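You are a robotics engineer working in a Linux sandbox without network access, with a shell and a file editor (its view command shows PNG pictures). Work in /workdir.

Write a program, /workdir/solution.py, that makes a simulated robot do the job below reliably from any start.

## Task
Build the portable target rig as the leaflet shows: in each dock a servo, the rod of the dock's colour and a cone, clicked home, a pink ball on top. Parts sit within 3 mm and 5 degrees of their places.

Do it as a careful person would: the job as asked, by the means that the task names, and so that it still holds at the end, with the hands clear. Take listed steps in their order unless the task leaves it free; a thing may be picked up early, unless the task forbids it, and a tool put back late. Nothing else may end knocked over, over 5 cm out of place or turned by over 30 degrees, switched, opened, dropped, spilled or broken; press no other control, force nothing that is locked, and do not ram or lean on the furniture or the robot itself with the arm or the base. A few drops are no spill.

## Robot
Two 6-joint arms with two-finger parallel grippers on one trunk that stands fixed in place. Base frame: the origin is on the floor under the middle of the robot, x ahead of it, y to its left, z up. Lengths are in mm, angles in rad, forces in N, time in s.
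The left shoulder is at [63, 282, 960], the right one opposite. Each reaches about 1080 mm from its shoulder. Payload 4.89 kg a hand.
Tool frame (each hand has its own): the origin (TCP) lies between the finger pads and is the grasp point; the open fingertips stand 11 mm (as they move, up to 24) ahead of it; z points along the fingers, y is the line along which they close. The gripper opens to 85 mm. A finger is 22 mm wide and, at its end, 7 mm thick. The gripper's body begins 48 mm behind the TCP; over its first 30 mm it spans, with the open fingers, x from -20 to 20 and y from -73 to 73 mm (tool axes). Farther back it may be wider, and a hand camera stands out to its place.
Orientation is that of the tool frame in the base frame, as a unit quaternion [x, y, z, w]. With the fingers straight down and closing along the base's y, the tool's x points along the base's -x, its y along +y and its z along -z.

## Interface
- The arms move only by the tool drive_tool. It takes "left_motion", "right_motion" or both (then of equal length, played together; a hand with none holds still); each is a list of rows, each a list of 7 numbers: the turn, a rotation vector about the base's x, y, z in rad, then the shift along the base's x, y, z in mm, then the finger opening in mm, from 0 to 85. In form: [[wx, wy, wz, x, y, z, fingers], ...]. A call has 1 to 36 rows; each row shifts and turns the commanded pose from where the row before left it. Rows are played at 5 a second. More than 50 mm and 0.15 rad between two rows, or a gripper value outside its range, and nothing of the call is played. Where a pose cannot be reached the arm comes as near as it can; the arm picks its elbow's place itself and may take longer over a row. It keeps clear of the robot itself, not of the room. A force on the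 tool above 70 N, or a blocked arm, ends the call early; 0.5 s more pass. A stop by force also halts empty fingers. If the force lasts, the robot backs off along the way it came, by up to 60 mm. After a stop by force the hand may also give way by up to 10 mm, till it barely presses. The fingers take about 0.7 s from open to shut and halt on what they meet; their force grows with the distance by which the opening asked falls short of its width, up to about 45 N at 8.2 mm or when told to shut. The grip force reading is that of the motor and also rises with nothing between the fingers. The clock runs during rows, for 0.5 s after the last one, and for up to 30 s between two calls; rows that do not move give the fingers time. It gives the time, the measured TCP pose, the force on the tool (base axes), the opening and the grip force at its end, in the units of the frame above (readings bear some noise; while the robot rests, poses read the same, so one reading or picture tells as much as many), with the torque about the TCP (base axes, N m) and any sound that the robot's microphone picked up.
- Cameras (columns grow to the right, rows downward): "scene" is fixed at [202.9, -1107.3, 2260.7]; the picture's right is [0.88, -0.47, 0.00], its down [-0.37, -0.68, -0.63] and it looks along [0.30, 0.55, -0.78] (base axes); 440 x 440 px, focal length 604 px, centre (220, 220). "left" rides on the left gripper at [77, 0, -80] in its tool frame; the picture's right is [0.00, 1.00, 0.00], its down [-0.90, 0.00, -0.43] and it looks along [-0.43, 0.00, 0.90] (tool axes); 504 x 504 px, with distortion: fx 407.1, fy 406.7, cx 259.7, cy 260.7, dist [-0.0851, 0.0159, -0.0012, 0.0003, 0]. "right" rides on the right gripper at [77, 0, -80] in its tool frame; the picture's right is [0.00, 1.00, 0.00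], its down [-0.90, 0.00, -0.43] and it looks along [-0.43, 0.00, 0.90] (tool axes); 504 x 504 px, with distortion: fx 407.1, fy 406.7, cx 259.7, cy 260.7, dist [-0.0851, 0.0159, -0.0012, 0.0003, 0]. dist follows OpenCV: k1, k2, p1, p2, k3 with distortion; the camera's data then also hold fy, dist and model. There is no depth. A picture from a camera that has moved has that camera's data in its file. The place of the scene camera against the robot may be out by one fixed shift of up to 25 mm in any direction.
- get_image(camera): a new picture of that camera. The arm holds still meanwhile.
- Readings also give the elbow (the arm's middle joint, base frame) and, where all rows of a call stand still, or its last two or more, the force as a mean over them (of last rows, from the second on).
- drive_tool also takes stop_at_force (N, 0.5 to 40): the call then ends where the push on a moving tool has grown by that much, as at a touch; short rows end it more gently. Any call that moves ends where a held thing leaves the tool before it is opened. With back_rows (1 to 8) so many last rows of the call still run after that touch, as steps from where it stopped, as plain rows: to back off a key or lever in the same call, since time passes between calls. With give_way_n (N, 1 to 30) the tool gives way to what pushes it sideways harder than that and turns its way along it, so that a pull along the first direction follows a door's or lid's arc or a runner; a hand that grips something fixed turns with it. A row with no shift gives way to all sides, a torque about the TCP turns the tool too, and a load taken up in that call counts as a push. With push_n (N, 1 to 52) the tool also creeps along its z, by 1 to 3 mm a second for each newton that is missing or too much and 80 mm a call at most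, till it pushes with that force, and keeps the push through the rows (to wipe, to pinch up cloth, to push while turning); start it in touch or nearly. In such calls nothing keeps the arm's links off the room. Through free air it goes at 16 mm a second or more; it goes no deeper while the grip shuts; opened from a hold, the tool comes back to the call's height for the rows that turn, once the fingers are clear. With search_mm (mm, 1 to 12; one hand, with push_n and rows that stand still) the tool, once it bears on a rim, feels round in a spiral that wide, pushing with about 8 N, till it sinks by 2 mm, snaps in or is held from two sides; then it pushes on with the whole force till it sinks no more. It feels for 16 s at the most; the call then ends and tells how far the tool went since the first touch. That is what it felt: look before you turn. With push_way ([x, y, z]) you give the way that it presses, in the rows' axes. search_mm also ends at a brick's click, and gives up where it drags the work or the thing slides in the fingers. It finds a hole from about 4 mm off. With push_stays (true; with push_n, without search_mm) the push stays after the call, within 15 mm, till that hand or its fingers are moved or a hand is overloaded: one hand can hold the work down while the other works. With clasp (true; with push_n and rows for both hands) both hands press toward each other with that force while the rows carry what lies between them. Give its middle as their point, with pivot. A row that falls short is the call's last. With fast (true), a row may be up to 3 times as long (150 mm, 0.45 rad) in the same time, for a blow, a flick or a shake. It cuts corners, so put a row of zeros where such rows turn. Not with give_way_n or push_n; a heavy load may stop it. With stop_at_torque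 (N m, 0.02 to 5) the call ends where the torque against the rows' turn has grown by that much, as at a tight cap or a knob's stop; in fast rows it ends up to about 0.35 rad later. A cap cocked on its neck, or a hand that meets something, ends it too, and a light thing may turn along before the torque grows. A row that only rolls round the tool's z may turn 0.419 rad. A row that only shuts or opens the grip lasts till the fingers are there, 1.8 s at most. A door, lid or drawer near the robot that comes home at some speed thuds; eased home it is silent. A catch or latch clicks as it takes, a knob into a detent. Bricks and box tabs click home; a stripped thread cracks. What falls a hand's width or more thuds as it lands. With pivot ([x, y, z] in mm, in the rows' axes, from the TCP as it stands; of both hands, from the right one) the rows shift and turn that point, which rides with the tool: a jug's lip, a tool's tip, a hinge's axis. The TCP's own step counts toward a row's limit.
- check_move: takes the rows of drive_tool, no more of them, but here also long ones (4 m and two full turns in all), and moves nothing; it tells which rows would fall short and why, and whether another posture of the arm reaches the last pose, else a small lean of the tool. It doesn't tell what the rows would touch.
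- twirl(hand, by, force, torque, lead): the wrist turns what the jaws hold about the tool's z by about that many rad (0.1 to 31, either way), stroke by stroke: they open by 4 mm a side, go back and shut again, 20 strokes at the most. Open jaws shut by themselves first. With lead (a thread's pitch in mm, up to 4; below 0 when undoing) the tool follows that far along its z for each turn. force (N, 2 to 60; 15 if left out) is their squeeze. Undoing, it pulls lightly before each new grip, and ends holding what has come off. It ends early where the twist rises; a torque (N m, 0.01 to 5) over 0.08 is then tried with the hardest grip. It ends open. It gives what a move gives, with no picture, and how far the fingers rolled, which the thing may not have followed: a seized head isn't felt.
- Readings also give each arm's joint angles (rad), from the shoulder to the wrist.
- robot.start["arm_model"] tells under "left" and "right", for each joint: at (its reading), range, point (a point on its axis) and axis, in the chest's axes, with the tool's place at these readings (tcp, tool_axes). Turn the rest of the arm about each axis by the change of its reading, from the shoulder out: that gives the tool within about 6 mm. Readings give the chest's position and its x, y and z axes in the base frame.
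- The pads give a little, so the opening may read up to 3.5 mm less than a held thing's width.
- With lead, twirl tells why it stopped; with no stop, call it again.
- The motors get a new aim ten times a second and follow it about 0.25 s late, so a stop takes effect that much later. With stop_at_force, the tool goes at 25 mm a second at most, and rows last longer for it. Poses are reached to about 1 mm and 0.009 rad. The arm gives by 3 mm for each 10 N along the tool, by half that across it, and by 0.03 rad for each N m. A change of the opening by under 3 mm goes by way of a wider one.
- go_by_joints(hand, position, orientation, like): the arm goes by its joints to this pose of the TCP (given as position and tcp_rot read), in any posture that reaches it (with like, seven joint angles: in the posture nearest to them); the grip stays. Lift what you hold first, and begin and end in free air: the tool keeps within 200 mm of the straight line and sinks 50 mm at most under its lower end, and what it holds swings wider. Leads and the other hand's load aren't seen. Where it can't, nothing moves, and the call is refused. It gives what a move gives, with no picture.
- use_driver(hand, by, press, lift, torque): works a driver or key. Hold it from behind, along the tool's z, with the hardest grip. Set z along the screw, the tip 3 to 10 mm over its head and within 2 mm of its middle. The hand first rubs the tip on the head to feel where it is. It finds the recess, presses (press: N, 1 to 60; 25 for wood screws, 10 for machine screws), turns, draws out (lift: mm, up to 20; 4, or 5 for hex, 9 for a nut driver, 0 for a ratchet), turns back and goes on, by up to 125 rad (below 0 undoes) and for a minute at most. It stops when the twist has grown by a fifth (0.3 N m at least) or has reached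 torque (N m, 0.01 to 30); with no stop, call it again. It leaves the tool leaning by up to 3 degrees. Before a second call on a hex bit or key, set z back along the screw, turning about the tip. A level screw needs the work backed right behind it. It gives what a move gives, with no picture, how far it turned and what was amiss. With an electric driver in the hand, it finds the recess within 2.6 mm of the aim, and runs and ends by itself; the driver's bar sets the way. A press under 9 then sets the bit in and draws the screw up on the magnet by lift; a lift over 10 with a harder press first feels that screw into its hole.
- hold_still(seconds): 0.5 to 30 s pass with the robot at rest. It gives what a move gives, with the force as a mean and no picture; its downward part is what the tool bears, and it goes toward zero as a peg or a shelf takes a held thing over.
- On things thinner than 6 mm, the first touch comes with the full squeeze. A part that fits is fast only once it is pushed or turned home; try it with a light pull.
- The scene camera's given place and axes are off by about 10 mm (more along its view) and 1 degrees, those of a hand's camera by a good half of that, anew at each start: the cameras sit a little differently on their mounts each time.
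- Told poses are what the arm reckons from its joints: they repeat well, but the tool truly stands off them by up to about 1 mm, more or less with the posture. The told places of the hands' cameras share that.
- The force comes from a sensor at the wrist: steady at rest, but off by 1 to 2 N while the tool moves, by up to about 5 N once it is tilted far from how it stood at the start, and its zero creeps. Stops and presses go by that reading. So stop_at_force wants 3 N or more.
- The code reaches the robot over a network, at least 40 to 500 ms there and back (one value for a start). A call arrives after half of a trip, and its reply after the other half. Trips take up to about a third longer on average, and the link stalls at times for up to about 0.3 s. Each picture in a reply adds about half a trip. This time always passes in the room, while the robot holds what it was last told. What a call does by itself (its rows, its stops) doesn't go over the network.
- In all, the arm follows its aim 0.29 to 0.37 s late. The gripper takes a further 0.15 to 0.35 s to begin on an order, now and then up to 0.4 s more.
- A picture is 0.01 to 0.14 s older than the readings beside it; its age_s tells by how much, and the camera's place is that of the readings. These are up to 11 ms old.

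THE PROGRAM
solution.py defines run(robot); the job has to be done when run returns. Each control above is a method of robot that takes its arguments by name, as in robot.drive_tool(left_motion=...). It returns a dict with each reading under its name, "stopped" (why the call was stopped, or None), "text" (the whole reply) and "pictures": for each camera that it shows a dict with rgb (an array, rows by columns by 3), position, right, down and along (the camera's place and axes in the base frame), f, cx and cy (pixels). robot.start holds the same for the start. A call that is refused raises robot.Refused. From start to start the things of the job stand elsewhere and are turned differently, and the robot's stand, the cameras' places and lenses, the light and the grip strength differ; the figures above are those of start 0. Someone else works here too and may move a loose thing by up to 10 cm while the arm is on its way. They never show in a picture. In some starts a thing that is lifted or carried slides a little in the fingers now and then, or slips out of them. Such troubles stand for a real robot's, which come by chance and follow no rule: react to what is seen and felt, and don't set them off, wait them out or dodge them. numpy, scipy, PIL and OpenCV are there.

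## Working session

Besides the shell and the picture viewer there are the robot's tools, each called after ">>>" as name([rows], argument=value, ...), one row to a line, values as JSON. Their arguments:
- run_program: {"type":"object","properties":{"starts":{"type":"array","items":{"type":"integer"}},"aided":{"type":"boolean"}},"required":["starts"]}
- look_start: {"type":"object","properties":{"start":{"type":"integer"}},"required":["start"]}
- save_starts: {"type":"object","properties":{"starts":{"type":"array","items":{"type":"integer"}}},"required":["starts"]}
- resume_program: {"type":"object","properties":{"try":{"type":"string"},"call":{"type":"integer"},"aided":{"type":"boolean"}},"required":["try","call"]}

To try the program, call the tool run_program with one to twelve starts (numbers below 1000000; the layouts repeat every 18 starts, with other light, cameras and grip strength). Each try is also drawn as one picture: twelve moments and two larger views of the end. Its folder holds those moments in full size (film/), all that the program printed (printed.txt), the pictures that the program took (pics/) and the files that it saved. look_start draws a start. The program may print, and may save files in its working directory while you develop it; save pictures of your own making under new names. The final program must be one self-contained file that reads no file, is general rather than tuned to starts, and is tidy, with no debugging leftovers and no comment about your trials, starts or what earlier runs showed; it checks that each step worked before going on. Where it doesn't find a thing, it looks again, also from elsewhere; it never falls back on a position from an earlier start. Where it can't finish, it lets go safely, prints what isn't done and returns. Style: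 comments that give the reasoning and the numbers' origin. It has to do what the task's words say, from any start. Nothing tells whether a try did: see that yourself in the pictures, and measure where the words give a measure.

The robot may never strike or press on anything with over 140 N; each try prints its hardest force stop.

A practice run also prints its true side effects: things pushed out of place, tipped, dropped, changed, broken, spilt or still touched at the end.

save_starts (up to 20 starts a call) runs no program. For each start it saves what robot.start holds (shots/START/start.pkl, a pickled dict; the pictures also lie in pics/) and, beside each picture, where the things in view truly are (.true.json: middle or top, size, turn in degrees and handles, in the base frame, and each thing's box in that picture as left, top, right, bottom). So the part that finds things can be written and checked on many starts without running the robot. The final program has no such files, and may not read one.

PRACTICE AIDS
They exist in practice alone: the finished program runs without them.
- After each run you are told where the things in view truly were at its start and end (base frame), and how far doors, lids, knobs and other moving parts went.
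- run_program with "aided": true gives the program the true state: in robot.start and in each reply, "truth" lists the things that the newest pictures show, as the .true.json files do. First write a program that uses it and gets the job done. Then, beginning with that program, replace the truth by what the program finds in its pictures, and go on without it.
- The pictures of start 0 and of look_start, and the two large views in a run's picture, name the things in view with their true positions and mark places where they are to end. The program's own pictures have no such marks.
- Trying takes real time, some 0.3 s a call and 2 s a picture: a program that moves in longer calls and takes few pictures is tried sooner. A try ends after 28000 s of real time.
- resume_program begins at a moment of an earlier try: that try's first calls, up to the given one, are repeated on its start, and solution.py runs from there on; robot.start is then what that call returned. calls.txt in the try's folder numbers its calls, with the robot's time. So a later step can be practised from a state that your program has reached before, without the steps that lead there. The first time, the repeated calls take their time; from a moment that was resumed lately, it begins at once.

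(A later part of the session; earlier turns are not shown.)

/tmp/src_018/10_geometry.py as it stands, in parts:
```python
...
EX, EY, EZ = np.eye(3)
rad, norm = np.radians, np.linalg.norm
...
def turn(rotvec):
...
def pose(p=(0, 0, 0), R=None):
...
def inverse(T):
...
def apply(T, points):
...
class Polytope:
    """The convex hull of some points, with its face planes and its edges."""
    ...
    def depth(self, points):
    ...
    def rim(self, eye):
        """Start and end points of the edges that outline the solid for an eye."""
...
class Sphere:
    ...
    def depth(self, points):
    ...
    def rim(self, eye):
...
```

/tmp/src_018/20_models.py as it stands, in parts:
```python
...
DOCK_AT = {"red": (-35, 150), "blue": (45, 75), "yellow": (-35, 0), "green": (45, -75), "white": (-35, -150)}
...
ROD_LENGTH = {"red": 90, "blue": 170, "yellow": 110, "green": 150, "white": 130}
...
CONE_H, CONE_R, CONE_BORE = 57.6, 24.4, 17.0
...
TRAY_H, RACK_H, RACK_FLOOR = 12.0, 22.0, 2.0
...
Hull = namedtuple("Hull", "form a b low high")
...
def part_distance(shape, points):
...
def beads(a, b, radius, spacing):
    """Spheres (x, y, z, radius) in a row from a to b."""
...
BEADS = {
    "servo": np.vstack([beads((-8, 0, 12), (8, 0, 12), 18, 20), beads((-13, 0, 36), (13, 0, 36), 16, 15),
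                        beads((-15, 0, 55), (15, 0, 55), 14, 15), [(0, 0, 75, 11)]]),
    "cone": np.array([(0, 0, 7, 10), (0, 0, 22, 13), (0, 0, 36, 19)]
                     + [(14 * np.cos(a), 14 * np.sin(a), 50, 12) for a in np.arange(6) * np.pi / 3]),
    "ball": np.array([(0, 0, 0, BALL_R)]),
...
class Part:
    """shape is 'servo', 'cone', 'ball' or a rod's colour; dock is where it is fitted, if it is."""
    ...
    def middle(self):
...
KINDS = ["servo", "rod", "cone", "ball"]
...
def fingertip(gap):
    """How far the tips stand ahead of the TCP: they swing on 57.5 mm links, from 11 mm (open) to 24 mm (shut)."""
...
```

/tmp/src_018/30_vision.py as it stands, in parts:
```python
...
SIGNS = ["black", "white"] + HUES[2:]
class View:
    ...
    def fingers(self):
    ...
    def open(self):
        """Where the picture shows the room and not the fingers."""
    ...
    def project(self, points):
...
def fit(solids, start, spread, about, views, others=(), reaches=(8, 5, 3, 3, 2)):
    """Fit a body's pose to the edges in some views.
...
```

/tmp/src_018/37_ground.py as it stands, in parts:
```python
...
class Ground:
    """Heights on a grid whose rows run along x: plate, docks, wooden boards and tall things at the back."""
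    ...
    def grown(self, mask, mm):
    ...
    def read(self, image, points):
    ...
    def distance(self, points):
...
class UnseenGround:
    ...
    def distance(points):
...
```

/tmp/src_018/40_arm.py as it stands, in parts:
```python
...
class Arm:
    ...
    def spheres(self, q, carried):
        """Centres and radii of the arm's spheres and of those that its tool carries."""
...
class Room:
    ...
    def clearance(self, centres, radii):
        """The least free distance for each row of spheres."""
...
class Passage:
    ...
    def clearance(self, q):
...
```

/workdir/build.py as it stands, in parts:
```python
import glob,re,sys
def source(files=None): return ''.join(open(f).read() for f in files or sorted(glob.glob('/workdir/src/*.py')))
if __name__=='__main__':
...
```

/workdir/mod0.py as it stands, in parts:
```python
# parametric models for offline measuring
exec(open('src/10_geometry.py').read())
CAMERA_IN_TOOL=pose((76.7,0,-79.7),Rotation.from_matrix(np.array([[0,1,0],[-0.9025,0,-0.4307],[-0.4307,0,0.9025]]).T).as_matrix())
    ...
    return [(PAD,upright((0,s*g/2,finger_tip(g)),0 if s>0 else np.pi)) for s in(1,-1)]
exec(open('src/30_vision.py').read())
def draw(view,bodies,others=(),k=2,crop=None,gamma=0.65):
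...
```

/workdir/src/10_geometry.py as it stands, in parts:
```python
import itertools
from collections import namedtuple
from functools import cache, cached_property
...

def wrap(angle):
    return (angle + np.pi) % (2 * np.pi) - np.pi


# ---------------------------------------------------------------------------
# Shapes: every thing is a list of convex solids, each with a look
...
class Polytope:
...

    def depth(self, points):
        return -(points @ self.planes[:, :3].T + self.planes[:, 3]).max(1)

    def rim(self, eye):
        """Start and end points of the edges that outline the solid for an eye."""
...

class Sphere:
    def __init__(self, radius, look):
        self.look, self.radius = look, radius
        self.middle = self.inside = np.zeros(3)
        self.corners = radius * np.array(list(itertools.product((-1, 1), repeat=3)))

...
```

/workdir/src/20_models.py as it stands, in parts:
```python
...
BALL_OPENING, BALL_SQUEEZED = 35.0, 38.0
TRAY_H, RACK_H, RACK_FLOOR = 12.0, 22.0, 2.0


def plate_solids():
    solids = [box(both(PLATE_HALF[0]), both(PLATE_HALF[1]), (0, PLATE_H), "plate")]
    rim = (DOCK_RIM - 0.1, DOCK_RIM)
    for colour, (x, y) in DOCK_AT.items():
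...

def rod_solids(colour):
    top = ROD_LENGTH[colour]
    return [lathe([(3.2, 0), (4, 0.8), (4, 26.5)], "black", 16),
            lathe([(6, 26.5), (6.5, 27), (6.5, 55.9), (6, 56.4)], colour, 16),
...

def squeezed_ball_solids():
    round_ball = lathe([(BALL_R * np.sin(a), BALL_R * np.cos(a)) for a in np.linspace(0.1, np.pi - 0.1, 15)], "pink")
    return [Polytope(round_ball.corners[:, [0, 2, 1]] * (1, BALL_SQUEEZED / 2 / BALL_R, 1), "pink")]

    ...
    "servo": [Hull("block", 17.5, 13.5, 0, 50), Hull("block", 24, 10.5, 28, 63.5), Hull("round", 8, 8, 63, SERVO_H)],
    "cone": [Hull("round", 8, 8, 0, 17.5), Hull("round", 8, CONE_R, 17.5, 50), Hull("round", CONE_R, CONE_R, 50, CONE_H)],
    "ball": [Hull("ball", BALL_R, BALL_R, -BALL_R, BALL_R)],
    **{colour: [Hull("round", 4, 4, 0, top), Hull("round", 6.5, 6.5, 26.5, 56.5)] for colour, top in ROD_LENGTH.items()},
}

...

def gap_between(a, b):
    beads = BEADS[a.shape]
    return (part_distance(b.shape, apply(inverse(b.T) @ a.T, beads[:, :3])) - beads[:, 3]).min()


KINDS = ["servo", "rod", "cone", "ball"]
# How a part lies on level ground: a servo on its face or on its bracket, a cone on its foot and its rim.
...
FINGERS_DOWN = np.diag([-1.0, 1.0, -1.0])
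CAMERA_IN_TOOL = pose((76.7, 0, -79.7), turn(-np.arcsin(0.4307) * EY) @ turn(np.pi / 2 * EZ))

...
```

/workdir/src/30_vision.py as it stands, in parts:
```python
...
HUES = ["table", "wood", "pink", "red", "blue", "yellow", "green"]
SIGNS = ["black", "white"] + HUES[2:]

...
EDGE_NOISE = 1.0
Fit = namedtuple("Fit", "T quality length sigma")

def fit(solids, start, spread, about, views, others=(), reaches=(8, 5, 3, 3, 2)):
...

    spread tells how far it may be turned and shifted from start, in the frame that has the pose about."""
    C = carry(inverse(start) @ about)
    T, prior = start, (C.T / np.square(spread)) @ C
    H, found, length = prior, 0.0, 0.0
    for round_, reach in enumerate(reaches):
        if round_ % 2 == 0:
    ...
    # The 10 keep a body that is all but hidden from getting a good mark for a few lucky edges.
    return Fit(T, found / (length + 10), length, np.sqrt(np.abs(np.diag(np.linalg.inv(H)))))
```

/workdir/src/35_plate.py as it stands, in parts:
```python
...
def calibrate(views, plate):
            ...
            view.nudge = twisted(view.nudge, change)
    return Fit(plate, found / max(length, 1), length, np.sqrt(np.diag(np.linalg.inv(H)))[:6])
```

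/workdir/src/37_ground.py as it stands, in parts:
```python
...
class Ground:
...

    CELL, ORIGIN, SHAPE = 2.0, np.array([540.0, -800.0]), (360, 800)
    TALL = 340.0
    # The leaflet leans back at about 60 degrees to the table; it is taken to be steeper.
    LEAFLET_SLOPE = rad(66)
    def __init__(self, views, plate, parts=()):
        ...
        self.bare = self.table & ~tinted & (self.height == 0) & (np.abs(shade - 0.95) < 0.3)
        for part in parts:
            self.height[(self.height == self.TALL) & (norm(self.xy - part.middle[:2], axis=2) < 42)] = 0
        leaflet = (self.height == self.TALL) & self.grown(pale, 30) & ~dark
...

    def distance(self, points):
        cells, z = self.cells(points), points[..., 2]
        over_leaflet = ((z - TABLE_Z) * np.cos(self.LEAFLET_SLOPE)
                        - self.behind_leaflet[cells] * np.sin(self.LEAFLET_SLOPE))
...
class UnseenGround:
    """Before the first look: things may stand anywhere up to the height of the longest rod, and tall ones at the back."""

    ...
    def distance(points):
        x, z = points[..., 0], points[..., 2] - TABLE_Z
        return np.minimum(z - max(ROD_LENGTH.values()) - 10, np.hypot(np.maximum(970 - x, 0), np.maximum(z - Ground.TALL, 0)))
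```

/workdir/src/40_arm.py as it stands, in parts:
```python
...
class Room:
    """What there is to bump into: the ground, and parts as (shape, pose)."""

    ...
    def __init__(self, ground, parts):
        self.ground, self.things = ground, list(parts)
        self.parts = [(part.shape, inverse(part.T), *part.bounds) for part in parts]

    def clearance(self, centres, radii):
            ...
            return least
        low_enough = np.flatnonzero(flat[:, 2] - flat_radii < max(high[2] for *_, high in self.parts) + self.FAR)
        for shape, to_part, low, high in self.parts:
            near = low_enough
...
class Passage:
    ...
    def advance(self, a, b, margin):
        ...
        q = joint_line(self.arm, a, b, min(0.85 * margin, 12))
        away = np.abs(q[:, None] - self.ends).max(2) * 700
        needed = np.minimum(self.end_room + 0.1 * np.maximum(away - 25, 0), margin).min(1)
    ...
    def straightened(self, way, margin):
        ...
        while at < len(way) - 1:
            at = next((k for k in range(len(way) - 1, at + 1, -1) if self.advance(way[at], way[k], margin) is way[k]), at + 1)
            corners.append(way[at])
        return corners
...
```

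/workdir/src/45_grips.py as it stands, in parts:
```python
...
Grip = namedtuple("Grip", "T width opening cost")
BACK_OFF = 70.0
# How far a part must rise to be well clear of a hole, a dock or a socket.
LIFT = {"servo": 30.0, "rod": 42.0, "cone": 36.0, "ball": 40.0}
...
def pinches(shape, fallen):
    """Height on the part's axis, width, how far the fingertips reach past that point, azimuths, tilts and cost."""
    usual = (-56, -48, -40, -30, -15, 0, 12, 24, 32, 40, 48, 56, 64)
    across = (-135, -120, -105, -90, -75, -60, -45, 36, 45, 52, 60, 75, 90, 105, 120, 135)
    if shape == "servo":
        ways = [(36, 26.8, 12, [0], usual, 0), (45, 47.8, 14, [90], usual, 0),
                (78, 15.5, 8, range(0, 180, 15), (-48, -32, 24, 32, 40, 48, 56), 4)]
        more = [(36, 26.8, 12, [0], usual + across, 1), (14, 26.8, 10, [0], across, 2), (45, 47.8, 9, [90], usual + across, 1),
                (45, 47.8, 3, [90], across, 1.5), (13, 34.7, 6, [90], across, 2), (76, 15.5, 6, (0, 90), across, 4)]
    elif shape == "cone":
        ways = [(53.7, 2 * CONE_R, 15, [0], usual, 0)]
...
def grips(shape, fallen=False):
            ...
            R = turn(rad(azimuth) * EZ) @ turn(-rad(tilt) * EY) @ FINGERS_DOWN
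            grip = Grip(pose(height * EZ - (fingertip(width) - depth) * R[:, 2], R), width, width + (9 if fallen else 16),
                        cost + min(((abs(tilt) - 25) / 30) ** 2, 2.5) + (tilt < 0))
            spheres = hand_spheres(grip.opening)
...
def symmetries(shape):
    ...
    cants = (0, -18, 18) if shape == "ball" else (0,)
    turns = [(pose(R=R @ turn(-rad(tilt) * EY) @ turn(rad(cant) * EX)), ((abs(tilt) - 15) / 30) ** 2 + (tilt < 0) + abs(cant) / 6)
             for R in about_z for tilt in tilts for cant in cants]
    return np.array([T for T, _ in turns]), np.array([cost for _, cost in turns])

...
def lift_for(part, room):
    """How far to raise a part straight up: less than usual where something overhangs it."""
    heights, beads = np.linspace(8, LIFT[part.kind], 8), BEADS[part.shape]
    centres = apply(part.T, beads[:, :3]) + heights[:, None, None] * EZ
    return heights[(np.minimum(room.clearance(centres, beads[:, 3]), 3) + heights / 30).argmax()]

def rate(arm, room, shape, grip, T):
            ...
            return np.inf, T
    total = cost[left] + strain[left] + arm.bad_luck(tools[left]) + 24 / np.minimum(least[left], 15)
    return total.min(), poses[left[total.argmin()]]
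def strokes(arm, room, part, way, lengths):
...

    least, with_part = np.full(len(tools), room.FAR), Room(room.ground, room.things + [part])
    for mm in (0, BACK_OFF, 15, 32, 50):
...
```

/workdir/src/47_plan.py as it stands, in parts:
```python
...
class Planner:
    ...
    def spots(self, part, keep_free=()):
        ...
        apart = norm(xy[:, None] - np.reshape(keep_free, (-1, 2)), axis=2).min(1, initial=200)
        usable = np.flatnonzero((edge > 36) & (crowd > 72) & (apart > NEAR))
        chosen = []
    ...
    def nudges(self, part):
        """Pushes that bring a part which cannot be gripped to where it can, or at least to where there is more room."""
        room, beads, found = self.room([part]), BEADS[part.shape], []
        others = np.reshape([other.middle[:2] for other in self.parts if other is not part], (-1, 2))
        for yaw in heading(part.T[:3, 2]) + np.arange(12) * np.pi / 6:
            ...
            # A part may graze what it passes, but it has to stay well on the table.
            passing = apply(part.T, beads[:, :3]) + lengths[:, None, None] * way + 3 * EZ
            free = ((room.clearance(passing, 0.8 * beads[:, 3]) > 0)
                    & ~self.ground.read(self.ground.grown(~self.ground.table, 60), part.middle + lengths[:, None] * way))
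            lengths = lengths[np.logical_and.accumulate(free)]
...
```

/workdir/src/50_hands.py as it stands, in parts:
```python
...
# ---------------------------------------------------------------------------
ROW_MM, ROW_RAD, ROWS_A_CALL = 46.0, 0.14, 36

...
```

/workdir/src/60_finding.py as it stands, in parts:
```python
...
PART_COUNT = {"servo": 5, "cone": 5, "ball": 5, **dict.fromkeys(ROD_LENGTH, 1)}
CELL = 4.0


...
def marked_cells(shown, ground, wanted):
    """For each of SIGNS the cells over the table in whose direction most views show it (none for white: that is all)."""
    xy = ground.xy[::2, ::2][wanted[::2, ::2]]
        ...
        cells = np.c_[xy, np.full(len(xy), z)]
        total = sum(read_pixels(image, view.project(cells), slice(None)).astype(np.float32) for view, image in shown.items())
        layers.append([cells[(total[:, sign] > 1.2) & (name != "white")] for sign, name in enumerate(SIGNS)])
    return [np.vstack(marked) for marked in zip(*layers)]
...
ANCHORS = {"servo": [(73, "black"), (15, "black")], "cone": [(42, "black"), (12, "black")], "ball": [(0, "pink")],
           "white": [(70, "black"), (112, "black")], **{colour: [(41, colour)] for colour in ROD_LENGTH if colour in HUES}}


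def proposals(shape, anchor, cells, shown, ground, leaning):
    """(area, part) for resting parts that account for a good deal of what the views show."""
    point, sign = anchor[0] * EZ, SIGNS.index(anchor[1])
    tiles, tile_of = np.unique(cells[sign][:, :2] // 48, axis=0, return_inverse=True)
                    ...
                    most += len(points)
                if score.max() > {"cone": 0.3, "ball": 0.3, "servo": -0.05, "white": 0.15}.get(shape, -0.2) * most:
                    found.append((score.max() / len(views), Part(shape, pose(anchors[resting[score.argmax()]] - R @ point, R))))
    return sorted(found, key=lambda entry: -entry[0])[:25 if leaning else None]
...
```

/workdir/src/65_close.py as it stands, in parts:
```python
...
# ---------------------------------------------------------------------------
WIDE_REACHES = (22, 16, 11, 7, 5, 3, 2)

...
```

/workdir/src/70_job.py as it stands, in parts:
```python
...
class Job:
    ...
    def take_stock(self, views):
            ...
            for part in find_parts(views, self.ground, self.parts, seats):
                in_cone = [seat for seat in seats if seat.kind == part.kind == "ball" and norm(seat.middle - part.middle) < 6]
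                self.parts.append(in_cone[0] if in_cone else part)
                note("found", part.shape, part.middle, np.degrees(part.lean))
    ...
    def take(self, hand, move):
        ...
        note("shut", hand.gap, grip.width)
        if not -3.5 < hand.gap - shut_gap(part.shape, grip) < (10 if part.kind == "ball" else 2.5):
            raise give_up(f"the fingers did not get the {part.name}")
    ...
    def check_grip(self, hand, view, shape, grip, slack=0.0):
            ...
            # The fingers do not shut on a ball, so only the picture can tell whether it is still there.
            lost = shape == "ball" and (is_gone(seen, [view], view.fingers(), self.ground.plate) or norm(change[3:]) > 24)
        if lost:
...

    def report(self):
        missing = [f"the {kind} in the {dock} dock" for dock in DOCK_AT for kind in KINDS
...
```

```bash
cd /workdir; cat > /tmp/ed.py <<'E'
def edit(name, *pairs):
    p='/workdir/src/'+name+'.py'; s=open(p).read()
    for a,b in zip(pairs[::2],pairs[1::2]):
        assert s.count(a)==1,(name,s.count(a),a)
        s=s.replace(a,b)
    open(p,'w').write(s)
E
cp /tmp/ed.py ed.py; python3 - <<'E'
from ed import edit
edit('10_geometry',
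'import itertools\nfrom collections','''"""Build the portable target rig: in each of the five docks a servo, the rod of the dock's colour, a cone and a ball.

The hand cameras look over the table and are calibrated on the rig's plate. Models of the parts are fitted to the
pictures, and all else is mapped as ground to keep clear of. Then one move at a time is planned, in the leaflet's
order, for whichever hand has the most room. Close looks check each part before it is gripped, in the fingers, over
its seat and after it is let go; servos, rods and cones are pressed until they click. When a part has been moved or
has slipped, the robot looks for it and plans anew from what it sees.
"""
import itertools
from collections''',
'''def wrap(angle):
    return (angle + np.pi) % (2 * np.pi) - np.pi


''','',
'''    def depth(self, points):
        return -(points @ self.planes[:, :3].T + self.planes[:, 3]).max(1)

''','',
'''    def depth(self, points):
        return self.radius - norm(points, axis=1)

''','',
'class Sphere:\n','class Sphere:\n    """A ball about the origin, to be used like a Polytope."""\n\n')
edit('20_models',
'TRAY_H, RACK_H, RACK_FLOOR = 12.0, 22.0, 2.0','TRAY_H, RACK_H = 12.0, 22.0',
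'''    "cone": [Hull("round", 8, 8, 0, 17.5), Hull("round", 8, CONE_R, 17.5, 50), Hull("round", CONE_R, CONE_R, 50, CONE_H)],''',
'''    "cone": [Hull("round", 8, 8, 0, 17.5), Hull("round", 8, CONE_R, 17.5, 50),
             Hull("round", CONE_R, CONE_R, 50, CONE_H)],''',
'''    **{colour: [Hull("round", 4, 4, 0, top), Hull("round", 6.5, 6.5, 26.5, 56.5)] for colour, top in ROD_LENGTH.items()},''',
'''    **{colour: [Hull("round", 4, 4, 0, top), Hull("round", 6.5, 6.5, 26.5, 56.5)]
       for colour, top in ROD_LENGTH.items()},''',
'def plate_solids():\n','def plate_solids():\n    """The dark plate, and for each dock a coloured label and a pale box with a white rim."""\n',
'def rod_solids(colour):\n','def rod_solids(colour):\n    """An 8 mm rod with a 13 mm coloured sleeve near its foot."""\n',
'def squeezed_ball_solids():\n','def squeezed_ball_solids():\n    """Between the pads a ball is flattened along the tool\'s y."""\n',
'def gap_between(a, b):\n    beads = BEADS[a.shape]\n    return (part_distance(b.shape, apply(inverse(b.T) @ a.T, beads[:, :3])) - beads[:, 3]).min()',
'def gap_between(a, b):\n    spheres = BEADS[a.shape]\n    return (part_distance(b.shape, apply(inverse(b.T) @ a.T, spheres[:, :3])) - spheres[:, 3]).min()',
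'CAMERA_IN_TOOL = pose(','# As the robot\'s description has it, to the digits that the pictures\' data give.\nCAMERA_IN_TOOL = pose(',
'KINDS = ["servo"','# From the bottom of a tower up, which is also the leaflet\'s order.\nKINDS = ["servo"')
edit('30_vision',
'Fit = namedtuple("Fit", "T quality length sigma")','# length counts the edge samples that should show, and quality is the share of them that do.\nFit = namedtuple("Fit", "T quality length")',
'    H, found, length = prior, 0.0, 0.0\n    for round_','    for round_',
'length, np.sqrt(np.abs(np.diag(np.linalg.inv(H)))))','length)',
'    spread tells how far it may be turned and shifted from start, in the frame that has the pose about."""',
'    spread tells how far it may be turned and shifted from start, in the frame that has the pose about.\n    Each round seeks the edges within its reach (px) and takes one least-squares step."""',
'SIGNS = ["black", "white"]','# The looks by which parts are told from the ground.\nSIGNS = ["black", "white"]')
edit('35_plate','length, np.sqrt(np.diag(np.linalg.inv(H)))[:6])','length)')
edit('37_ground',
'''    """Before the first look: things may stand anywhere up to the height of the longest rod, and tall ones at the back."""''',
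'''    """Before the first look: things as high as the longest rod may stand anywhere, and tall ones at the back."""''',
'''        return np.minimum(z - max(ROD_LENGTH.values()) - 10, np.hypot(np.maximum(970 - x, 0), np.maximum(z - Ground.TALL, 0)))''',
'''        from_the_back = np.hypot(np.maximum(970 - x, 0), np.maximum(z - Ground.TALL, 0))
        return np.minimum(z - max(ROD_LENGTH.values()) - 10, from_the_back)''',
'''    CELL, ORIGIN, SHAPE = 2.0, np.array([540.0, -800.0]), (360, 800)
    TALL = 340.0
''','''    # The map covers all that the arms can reach of the table. TALL is a little more than a file binder's height.
    CELL, ORIGIN, SHAPE = 2.0, np.array([540.0, -800.0]), (360, 800)
    TALL = 340.0
''',
'''        for part in parts:
            self.height[(self''','''        # Where a part stands, nothing tall does.
        for part in parts:
            self.height[(self''',
'    def distance(self, points):\n        cells','    def distance(self, points):\n        """How far each point is from the ground and all that stands on it."""\n        cells')
edit('40_arm',
'''            at = next((k for k in range(len(way) - 1, at + 1, -1) if self.advance(way[at], way[k], margin) is way[k]), at + 1)
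''','''            farthest_first = range(len(way) - 1, at + 1, -1)
            at = next((k for k in farthest_first if self.advance(way[at], way[k], margin) is way[k]), at + 1)
''',
'    """What there is to bump into: the ground, and parts as (shape, pose)."""','    """What there is to bump into: the ground and some parts."""',
'        self.ground, self.things = ground, list(parts)\n        self.parts = [(','        self.ground, self.parts = ground, list(parts)\n        self.boxes = [(',
'for *_, high in self.parts)','for *_, high in self.boxes)',
'        for shape, to_part, low, high in self.parts:','        for shape, to_part, low, high in self.boxes:',
'''        away = np.abs(q[:, None] - self.ends)''','''        # A joint moves the hand by some 700 mm a radian. From 25 mm off an end, the room must widen by 1 in 10.
        away = np.abs(q[:, None] - self.ends)''')
edit('45_grips',
'room.things + [part]','room.parts + [part]',
'''        more = [(36, 26.8, 12, [0], usual + across, 1), (14, 26.8, 10, [0], across, 2), (45, 47.8, 9, [90], usual + across, 1),
                (45, 47.8, 3, [90], across, 1.5), (13, 34.7, 6, [90], across, 2), (76, 15.5, 6, (0, 90), across, 4)]''',
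'''        more = [(36, 26.8, 12, [0], usual + across, 1), (14, 26.8, 10, [0], across, 2),
                (45, 47.8, 9, [90], usual + across, 1), (45, 47.8, 3, [90], across, 1.5),
                (13, 34.7, 6, [90], across, 2), (76, 15.5, 6, (0, 90), across, 4)]''',
'''    """Height on the part's axis, width, how far the fingertips reach past that point, azimuths, tilts and cost."""''',
'''    """Height on the part's axis, width, how far the fingertips reach past that point, azimuths, tilts and cost.

    A servo is pinched on its case, its bracket or its socket, a cone on its rim or its foot, a rod on its sleeve or
    its shaft. The narrower and the shallower a pinch is, the more it costs."""''',
'''            grip = Grip(pose(height * EZ - (fingertip(width) - depth) * R[:, 2], R), width, width + (9 if fallen else 16),
                        cost''','''            # The fingers come with 8 mm to spare on each side, or 4.5 mm where a fallen part leaves little room.
            grip = Grip(pose(height * EZ - (fingertip(width) - depth) * R[:, 2], R),
                        width, width + (9 if fallen else 16),
                        cost''',
'''    turns = [(pose(R=R @ turn(-rad(tilt) * EY) @ turn(rad(cant) * EX)), ((abs(tilt) - 15) / 30) ** 2 + (tilt < 0) + abs(cant) / 6)
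             for R''','''    turns = [(pose(R=R @ turn(-rad(tilt) * EY) @ turn(rad(cant) * EX)),
              ((abs(tilt) - 15) / 30) ** 2 + (tilt < 0) + abs(cant) / 6)
             for R''',
'BACK_OFF = 70.0\n','# The hand comes and leaves along its own axis over this distance, from which its camera sees the whole part.\nBACK_OFF = 70.0\n',
'    heights, beads = np.linspace(8, LIFT[part.kind], 8), BEADS[part.shape]\n    centres = apply(part.T, beads[:, :3]) + heights[:, None, None] * EZ\n    return heights[(np.minimum(room.clearance(centres, beads[:, 3]), 3)',
'    heights, spheres = np.linspace(8, LIFT[part.kind], 8), BEADS[part.shape]\n    centres = apply(part.T, spheres[:, :3]) + heights[:, None, None] * EZ\n    return heights[(np.minimum(room.clearance(centres, spheres[:, 3]), 3)',
'    total = cost[left] +','    # Room counts up to 15 mm; 6 mm of it cost as much as one earlier failure.\n    total = cost[left] +')
edit('47_plan',
'''        room, beads, found = self.room([part]), BEADS[part.shape], []
''','''        room, spheres, found = self.room([part]), BEADS[part.shape], []
        brink = self.ground.grown(~self.ground.table, 60)
''',
'''            passing = apply(part.T, beads[:, :3]) + lengths[:, None, None] * way + 3 * EZ
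            free = ((room.clearance(passing, 0.8 * beads[:, 3]) > 0)
                    & ~self.ground.read(self.ground.grown(~self.ground.table, 60), part.middle + lengths[:, None] * way))''',
'''            passing = apply(part.T, spheres[:, :3]) + lengths[:, None, None] * way + 3 * EZ
            free = ((room.clearance(passing, 0.8 * spheres[:, 3]) > 0)
                    & ~self.ground.read(brink, part.middle + lengths[:, None] * way))''',
'''        usable = np.flatnonzero((edge > 36)''','''        # A ball needs 29 mm all round, and the open fingers about 43 mm between it and the next part's middle.
        usable = np.flatnonzero((edge > 36)''')
edit('50_hands',
'ROW_MM, ROW_RAD','# The robot refuses rows of more than 50 mm or 0.15 rad, and calls of more than 36 rows.\nROW_MM, ROW_RAD')
edit('60_finding',
'''    """For each of SIGNS the cells over the table in whose direction most views show it (none for white: that is all)."""''',
'''    """For each of SIGNS the cells over the table in whose direction most views show it.

    White marks none, as the table itself looks white enough."""''',
'''        total = sum(read_pixels(image, view.project(cells), slice(None)).astype(np.float32) for view, image in shown.items())''',
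'''        total = sum(read_pixels(image, view.project(cells), slice(None)).astype(np.float32)
                    for view, image in shown.items())''',
'''           "white": [(70, "black"), (112, "black")], **{colour''','''           "white": [(70, "black"), (112, "black")],
           **{colour''',
'''                if score.max() > {"cone": 0.3, "ball": 0.3, "servo": -0.05, "white": 0.15}.get(shape, -0.2) * most:
                    found.append((score.max() / len(views), Part(shape, pose(anchors[resting[score.argmax()]] - R @ point, R))))''',
'''                if score.max() > LEAST_SCORE.get(shape, -0.2) * most:
                    T = pose(anchors[resting[score.argmax()]] - R @ point, R)
                    found.append((score.max() / len(views), Part(shape, T)))''',
'\n\ndef proposals(','''# How well a guess must agree with the views (from -1 to 1) to be worth a fit. A guess is coarse, so thin and
# two-coloured parts agree little even when it is right.
LEAST_SCORE = {"cone": 0.3, "ball": 0.3, "servo": -0.05, "white": 0.15}


def proposals(''',
'CELL = 4.0\n','# The search lattice is half as wide as the thinnest part.\nCELL = 4.0\n')
edit('65_close','WIDE_REACHES = (','# How far edges are sought (px), round by round, for a part that may be up to about 10 mm off.\nWIDE_REACHES = (')
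edit('70_job',
'''                in_cone = [seat for seat in seats if seat.kind == part.kind == "ball" and norm(seat.middle - part.middle) < 6]''',
'''                in_cone = [seat for seat in seats
                           if seat.kind == part.kind == "ball" and norm(seat.middle - part.middle) < 6]''',
'''            lost = shape == "ball" and (is_gone(seen, [view], view.fingers(), self.ground.plate) or norm(change[3:]) > 24)''',
'''            lost = shape == "ball" and (norm(change[3:]) > 24
                                        or is_gone(seen, [view], view.fingers(), self.ground.plate))''',
'''        if not -3.5 < hand.gap''','''        # The pads give by up to 3.5 mm; how far foam gives depends on the strength of the grip.
        if not -3.5 < hand.gap''')
p='src/70_job.py'; s=open(p).read()
s=s[:s.index("    def report(self):")]+'''    def stand_back(self):
        for hand in self.hands.values():
            hand.set_down()
        for hand in self.hands.values():
            self.park(hand)

    def report(self):
        missing = [f"the {kind} in the {dock} dock" for dock in DOCK_AT for kind in KINDS
                   if not any(part.dock == dock and part.kind == kind for part in self.parts)]
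        print(f"Not done: {', '.join(missing)}." if missing else "The rig is built.")


def attempt(step):
    """Whether a step ran to its end, without a refused call or a failed reckoning."""
    try:
        step()
        return True
    except Exception as error:
        print(f"Interrupted by {error!r}")
        return False


def run(robot):
    job = Job(robot)
    # However the work ends, the hands are emptied and drawn back; after an interruption it is taken up again.
    for _ in range(3):
        ended = attempt(job.build)
        attempt(job.stand_back)
        if ended:
            break
    job.report()
'''
open(p,'w').write(s)
E
python3 build.py; grep -n "sigma\|\.things\|RACK_FLOOR" src/*.py *.py | grep -v "^solution\|^x_\|^t[0-9]\|^e[0-9]\|^m[ef]" | head
```

```text
2268 lines
```

```bash
cd /workdir; python3 - <<'E'
from ed import edit
edit('47_plan',"# A ball needs 29 mm all round, and the open fingers about 43 mm between it and the next part's middle.","# A ball's radius and a finger from the border of the bare table, and twice that from other parts' middles.")
edit('45_grips',"# Room counts up to 15 mm; 6 mm of it cost as much as one earlier failure.","# Room counts up to 15 mm; having only 6 mm is as bad as a grip that has failed once.")
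E
python3 build.py x_debug.py
```

```text
2341 lines
```

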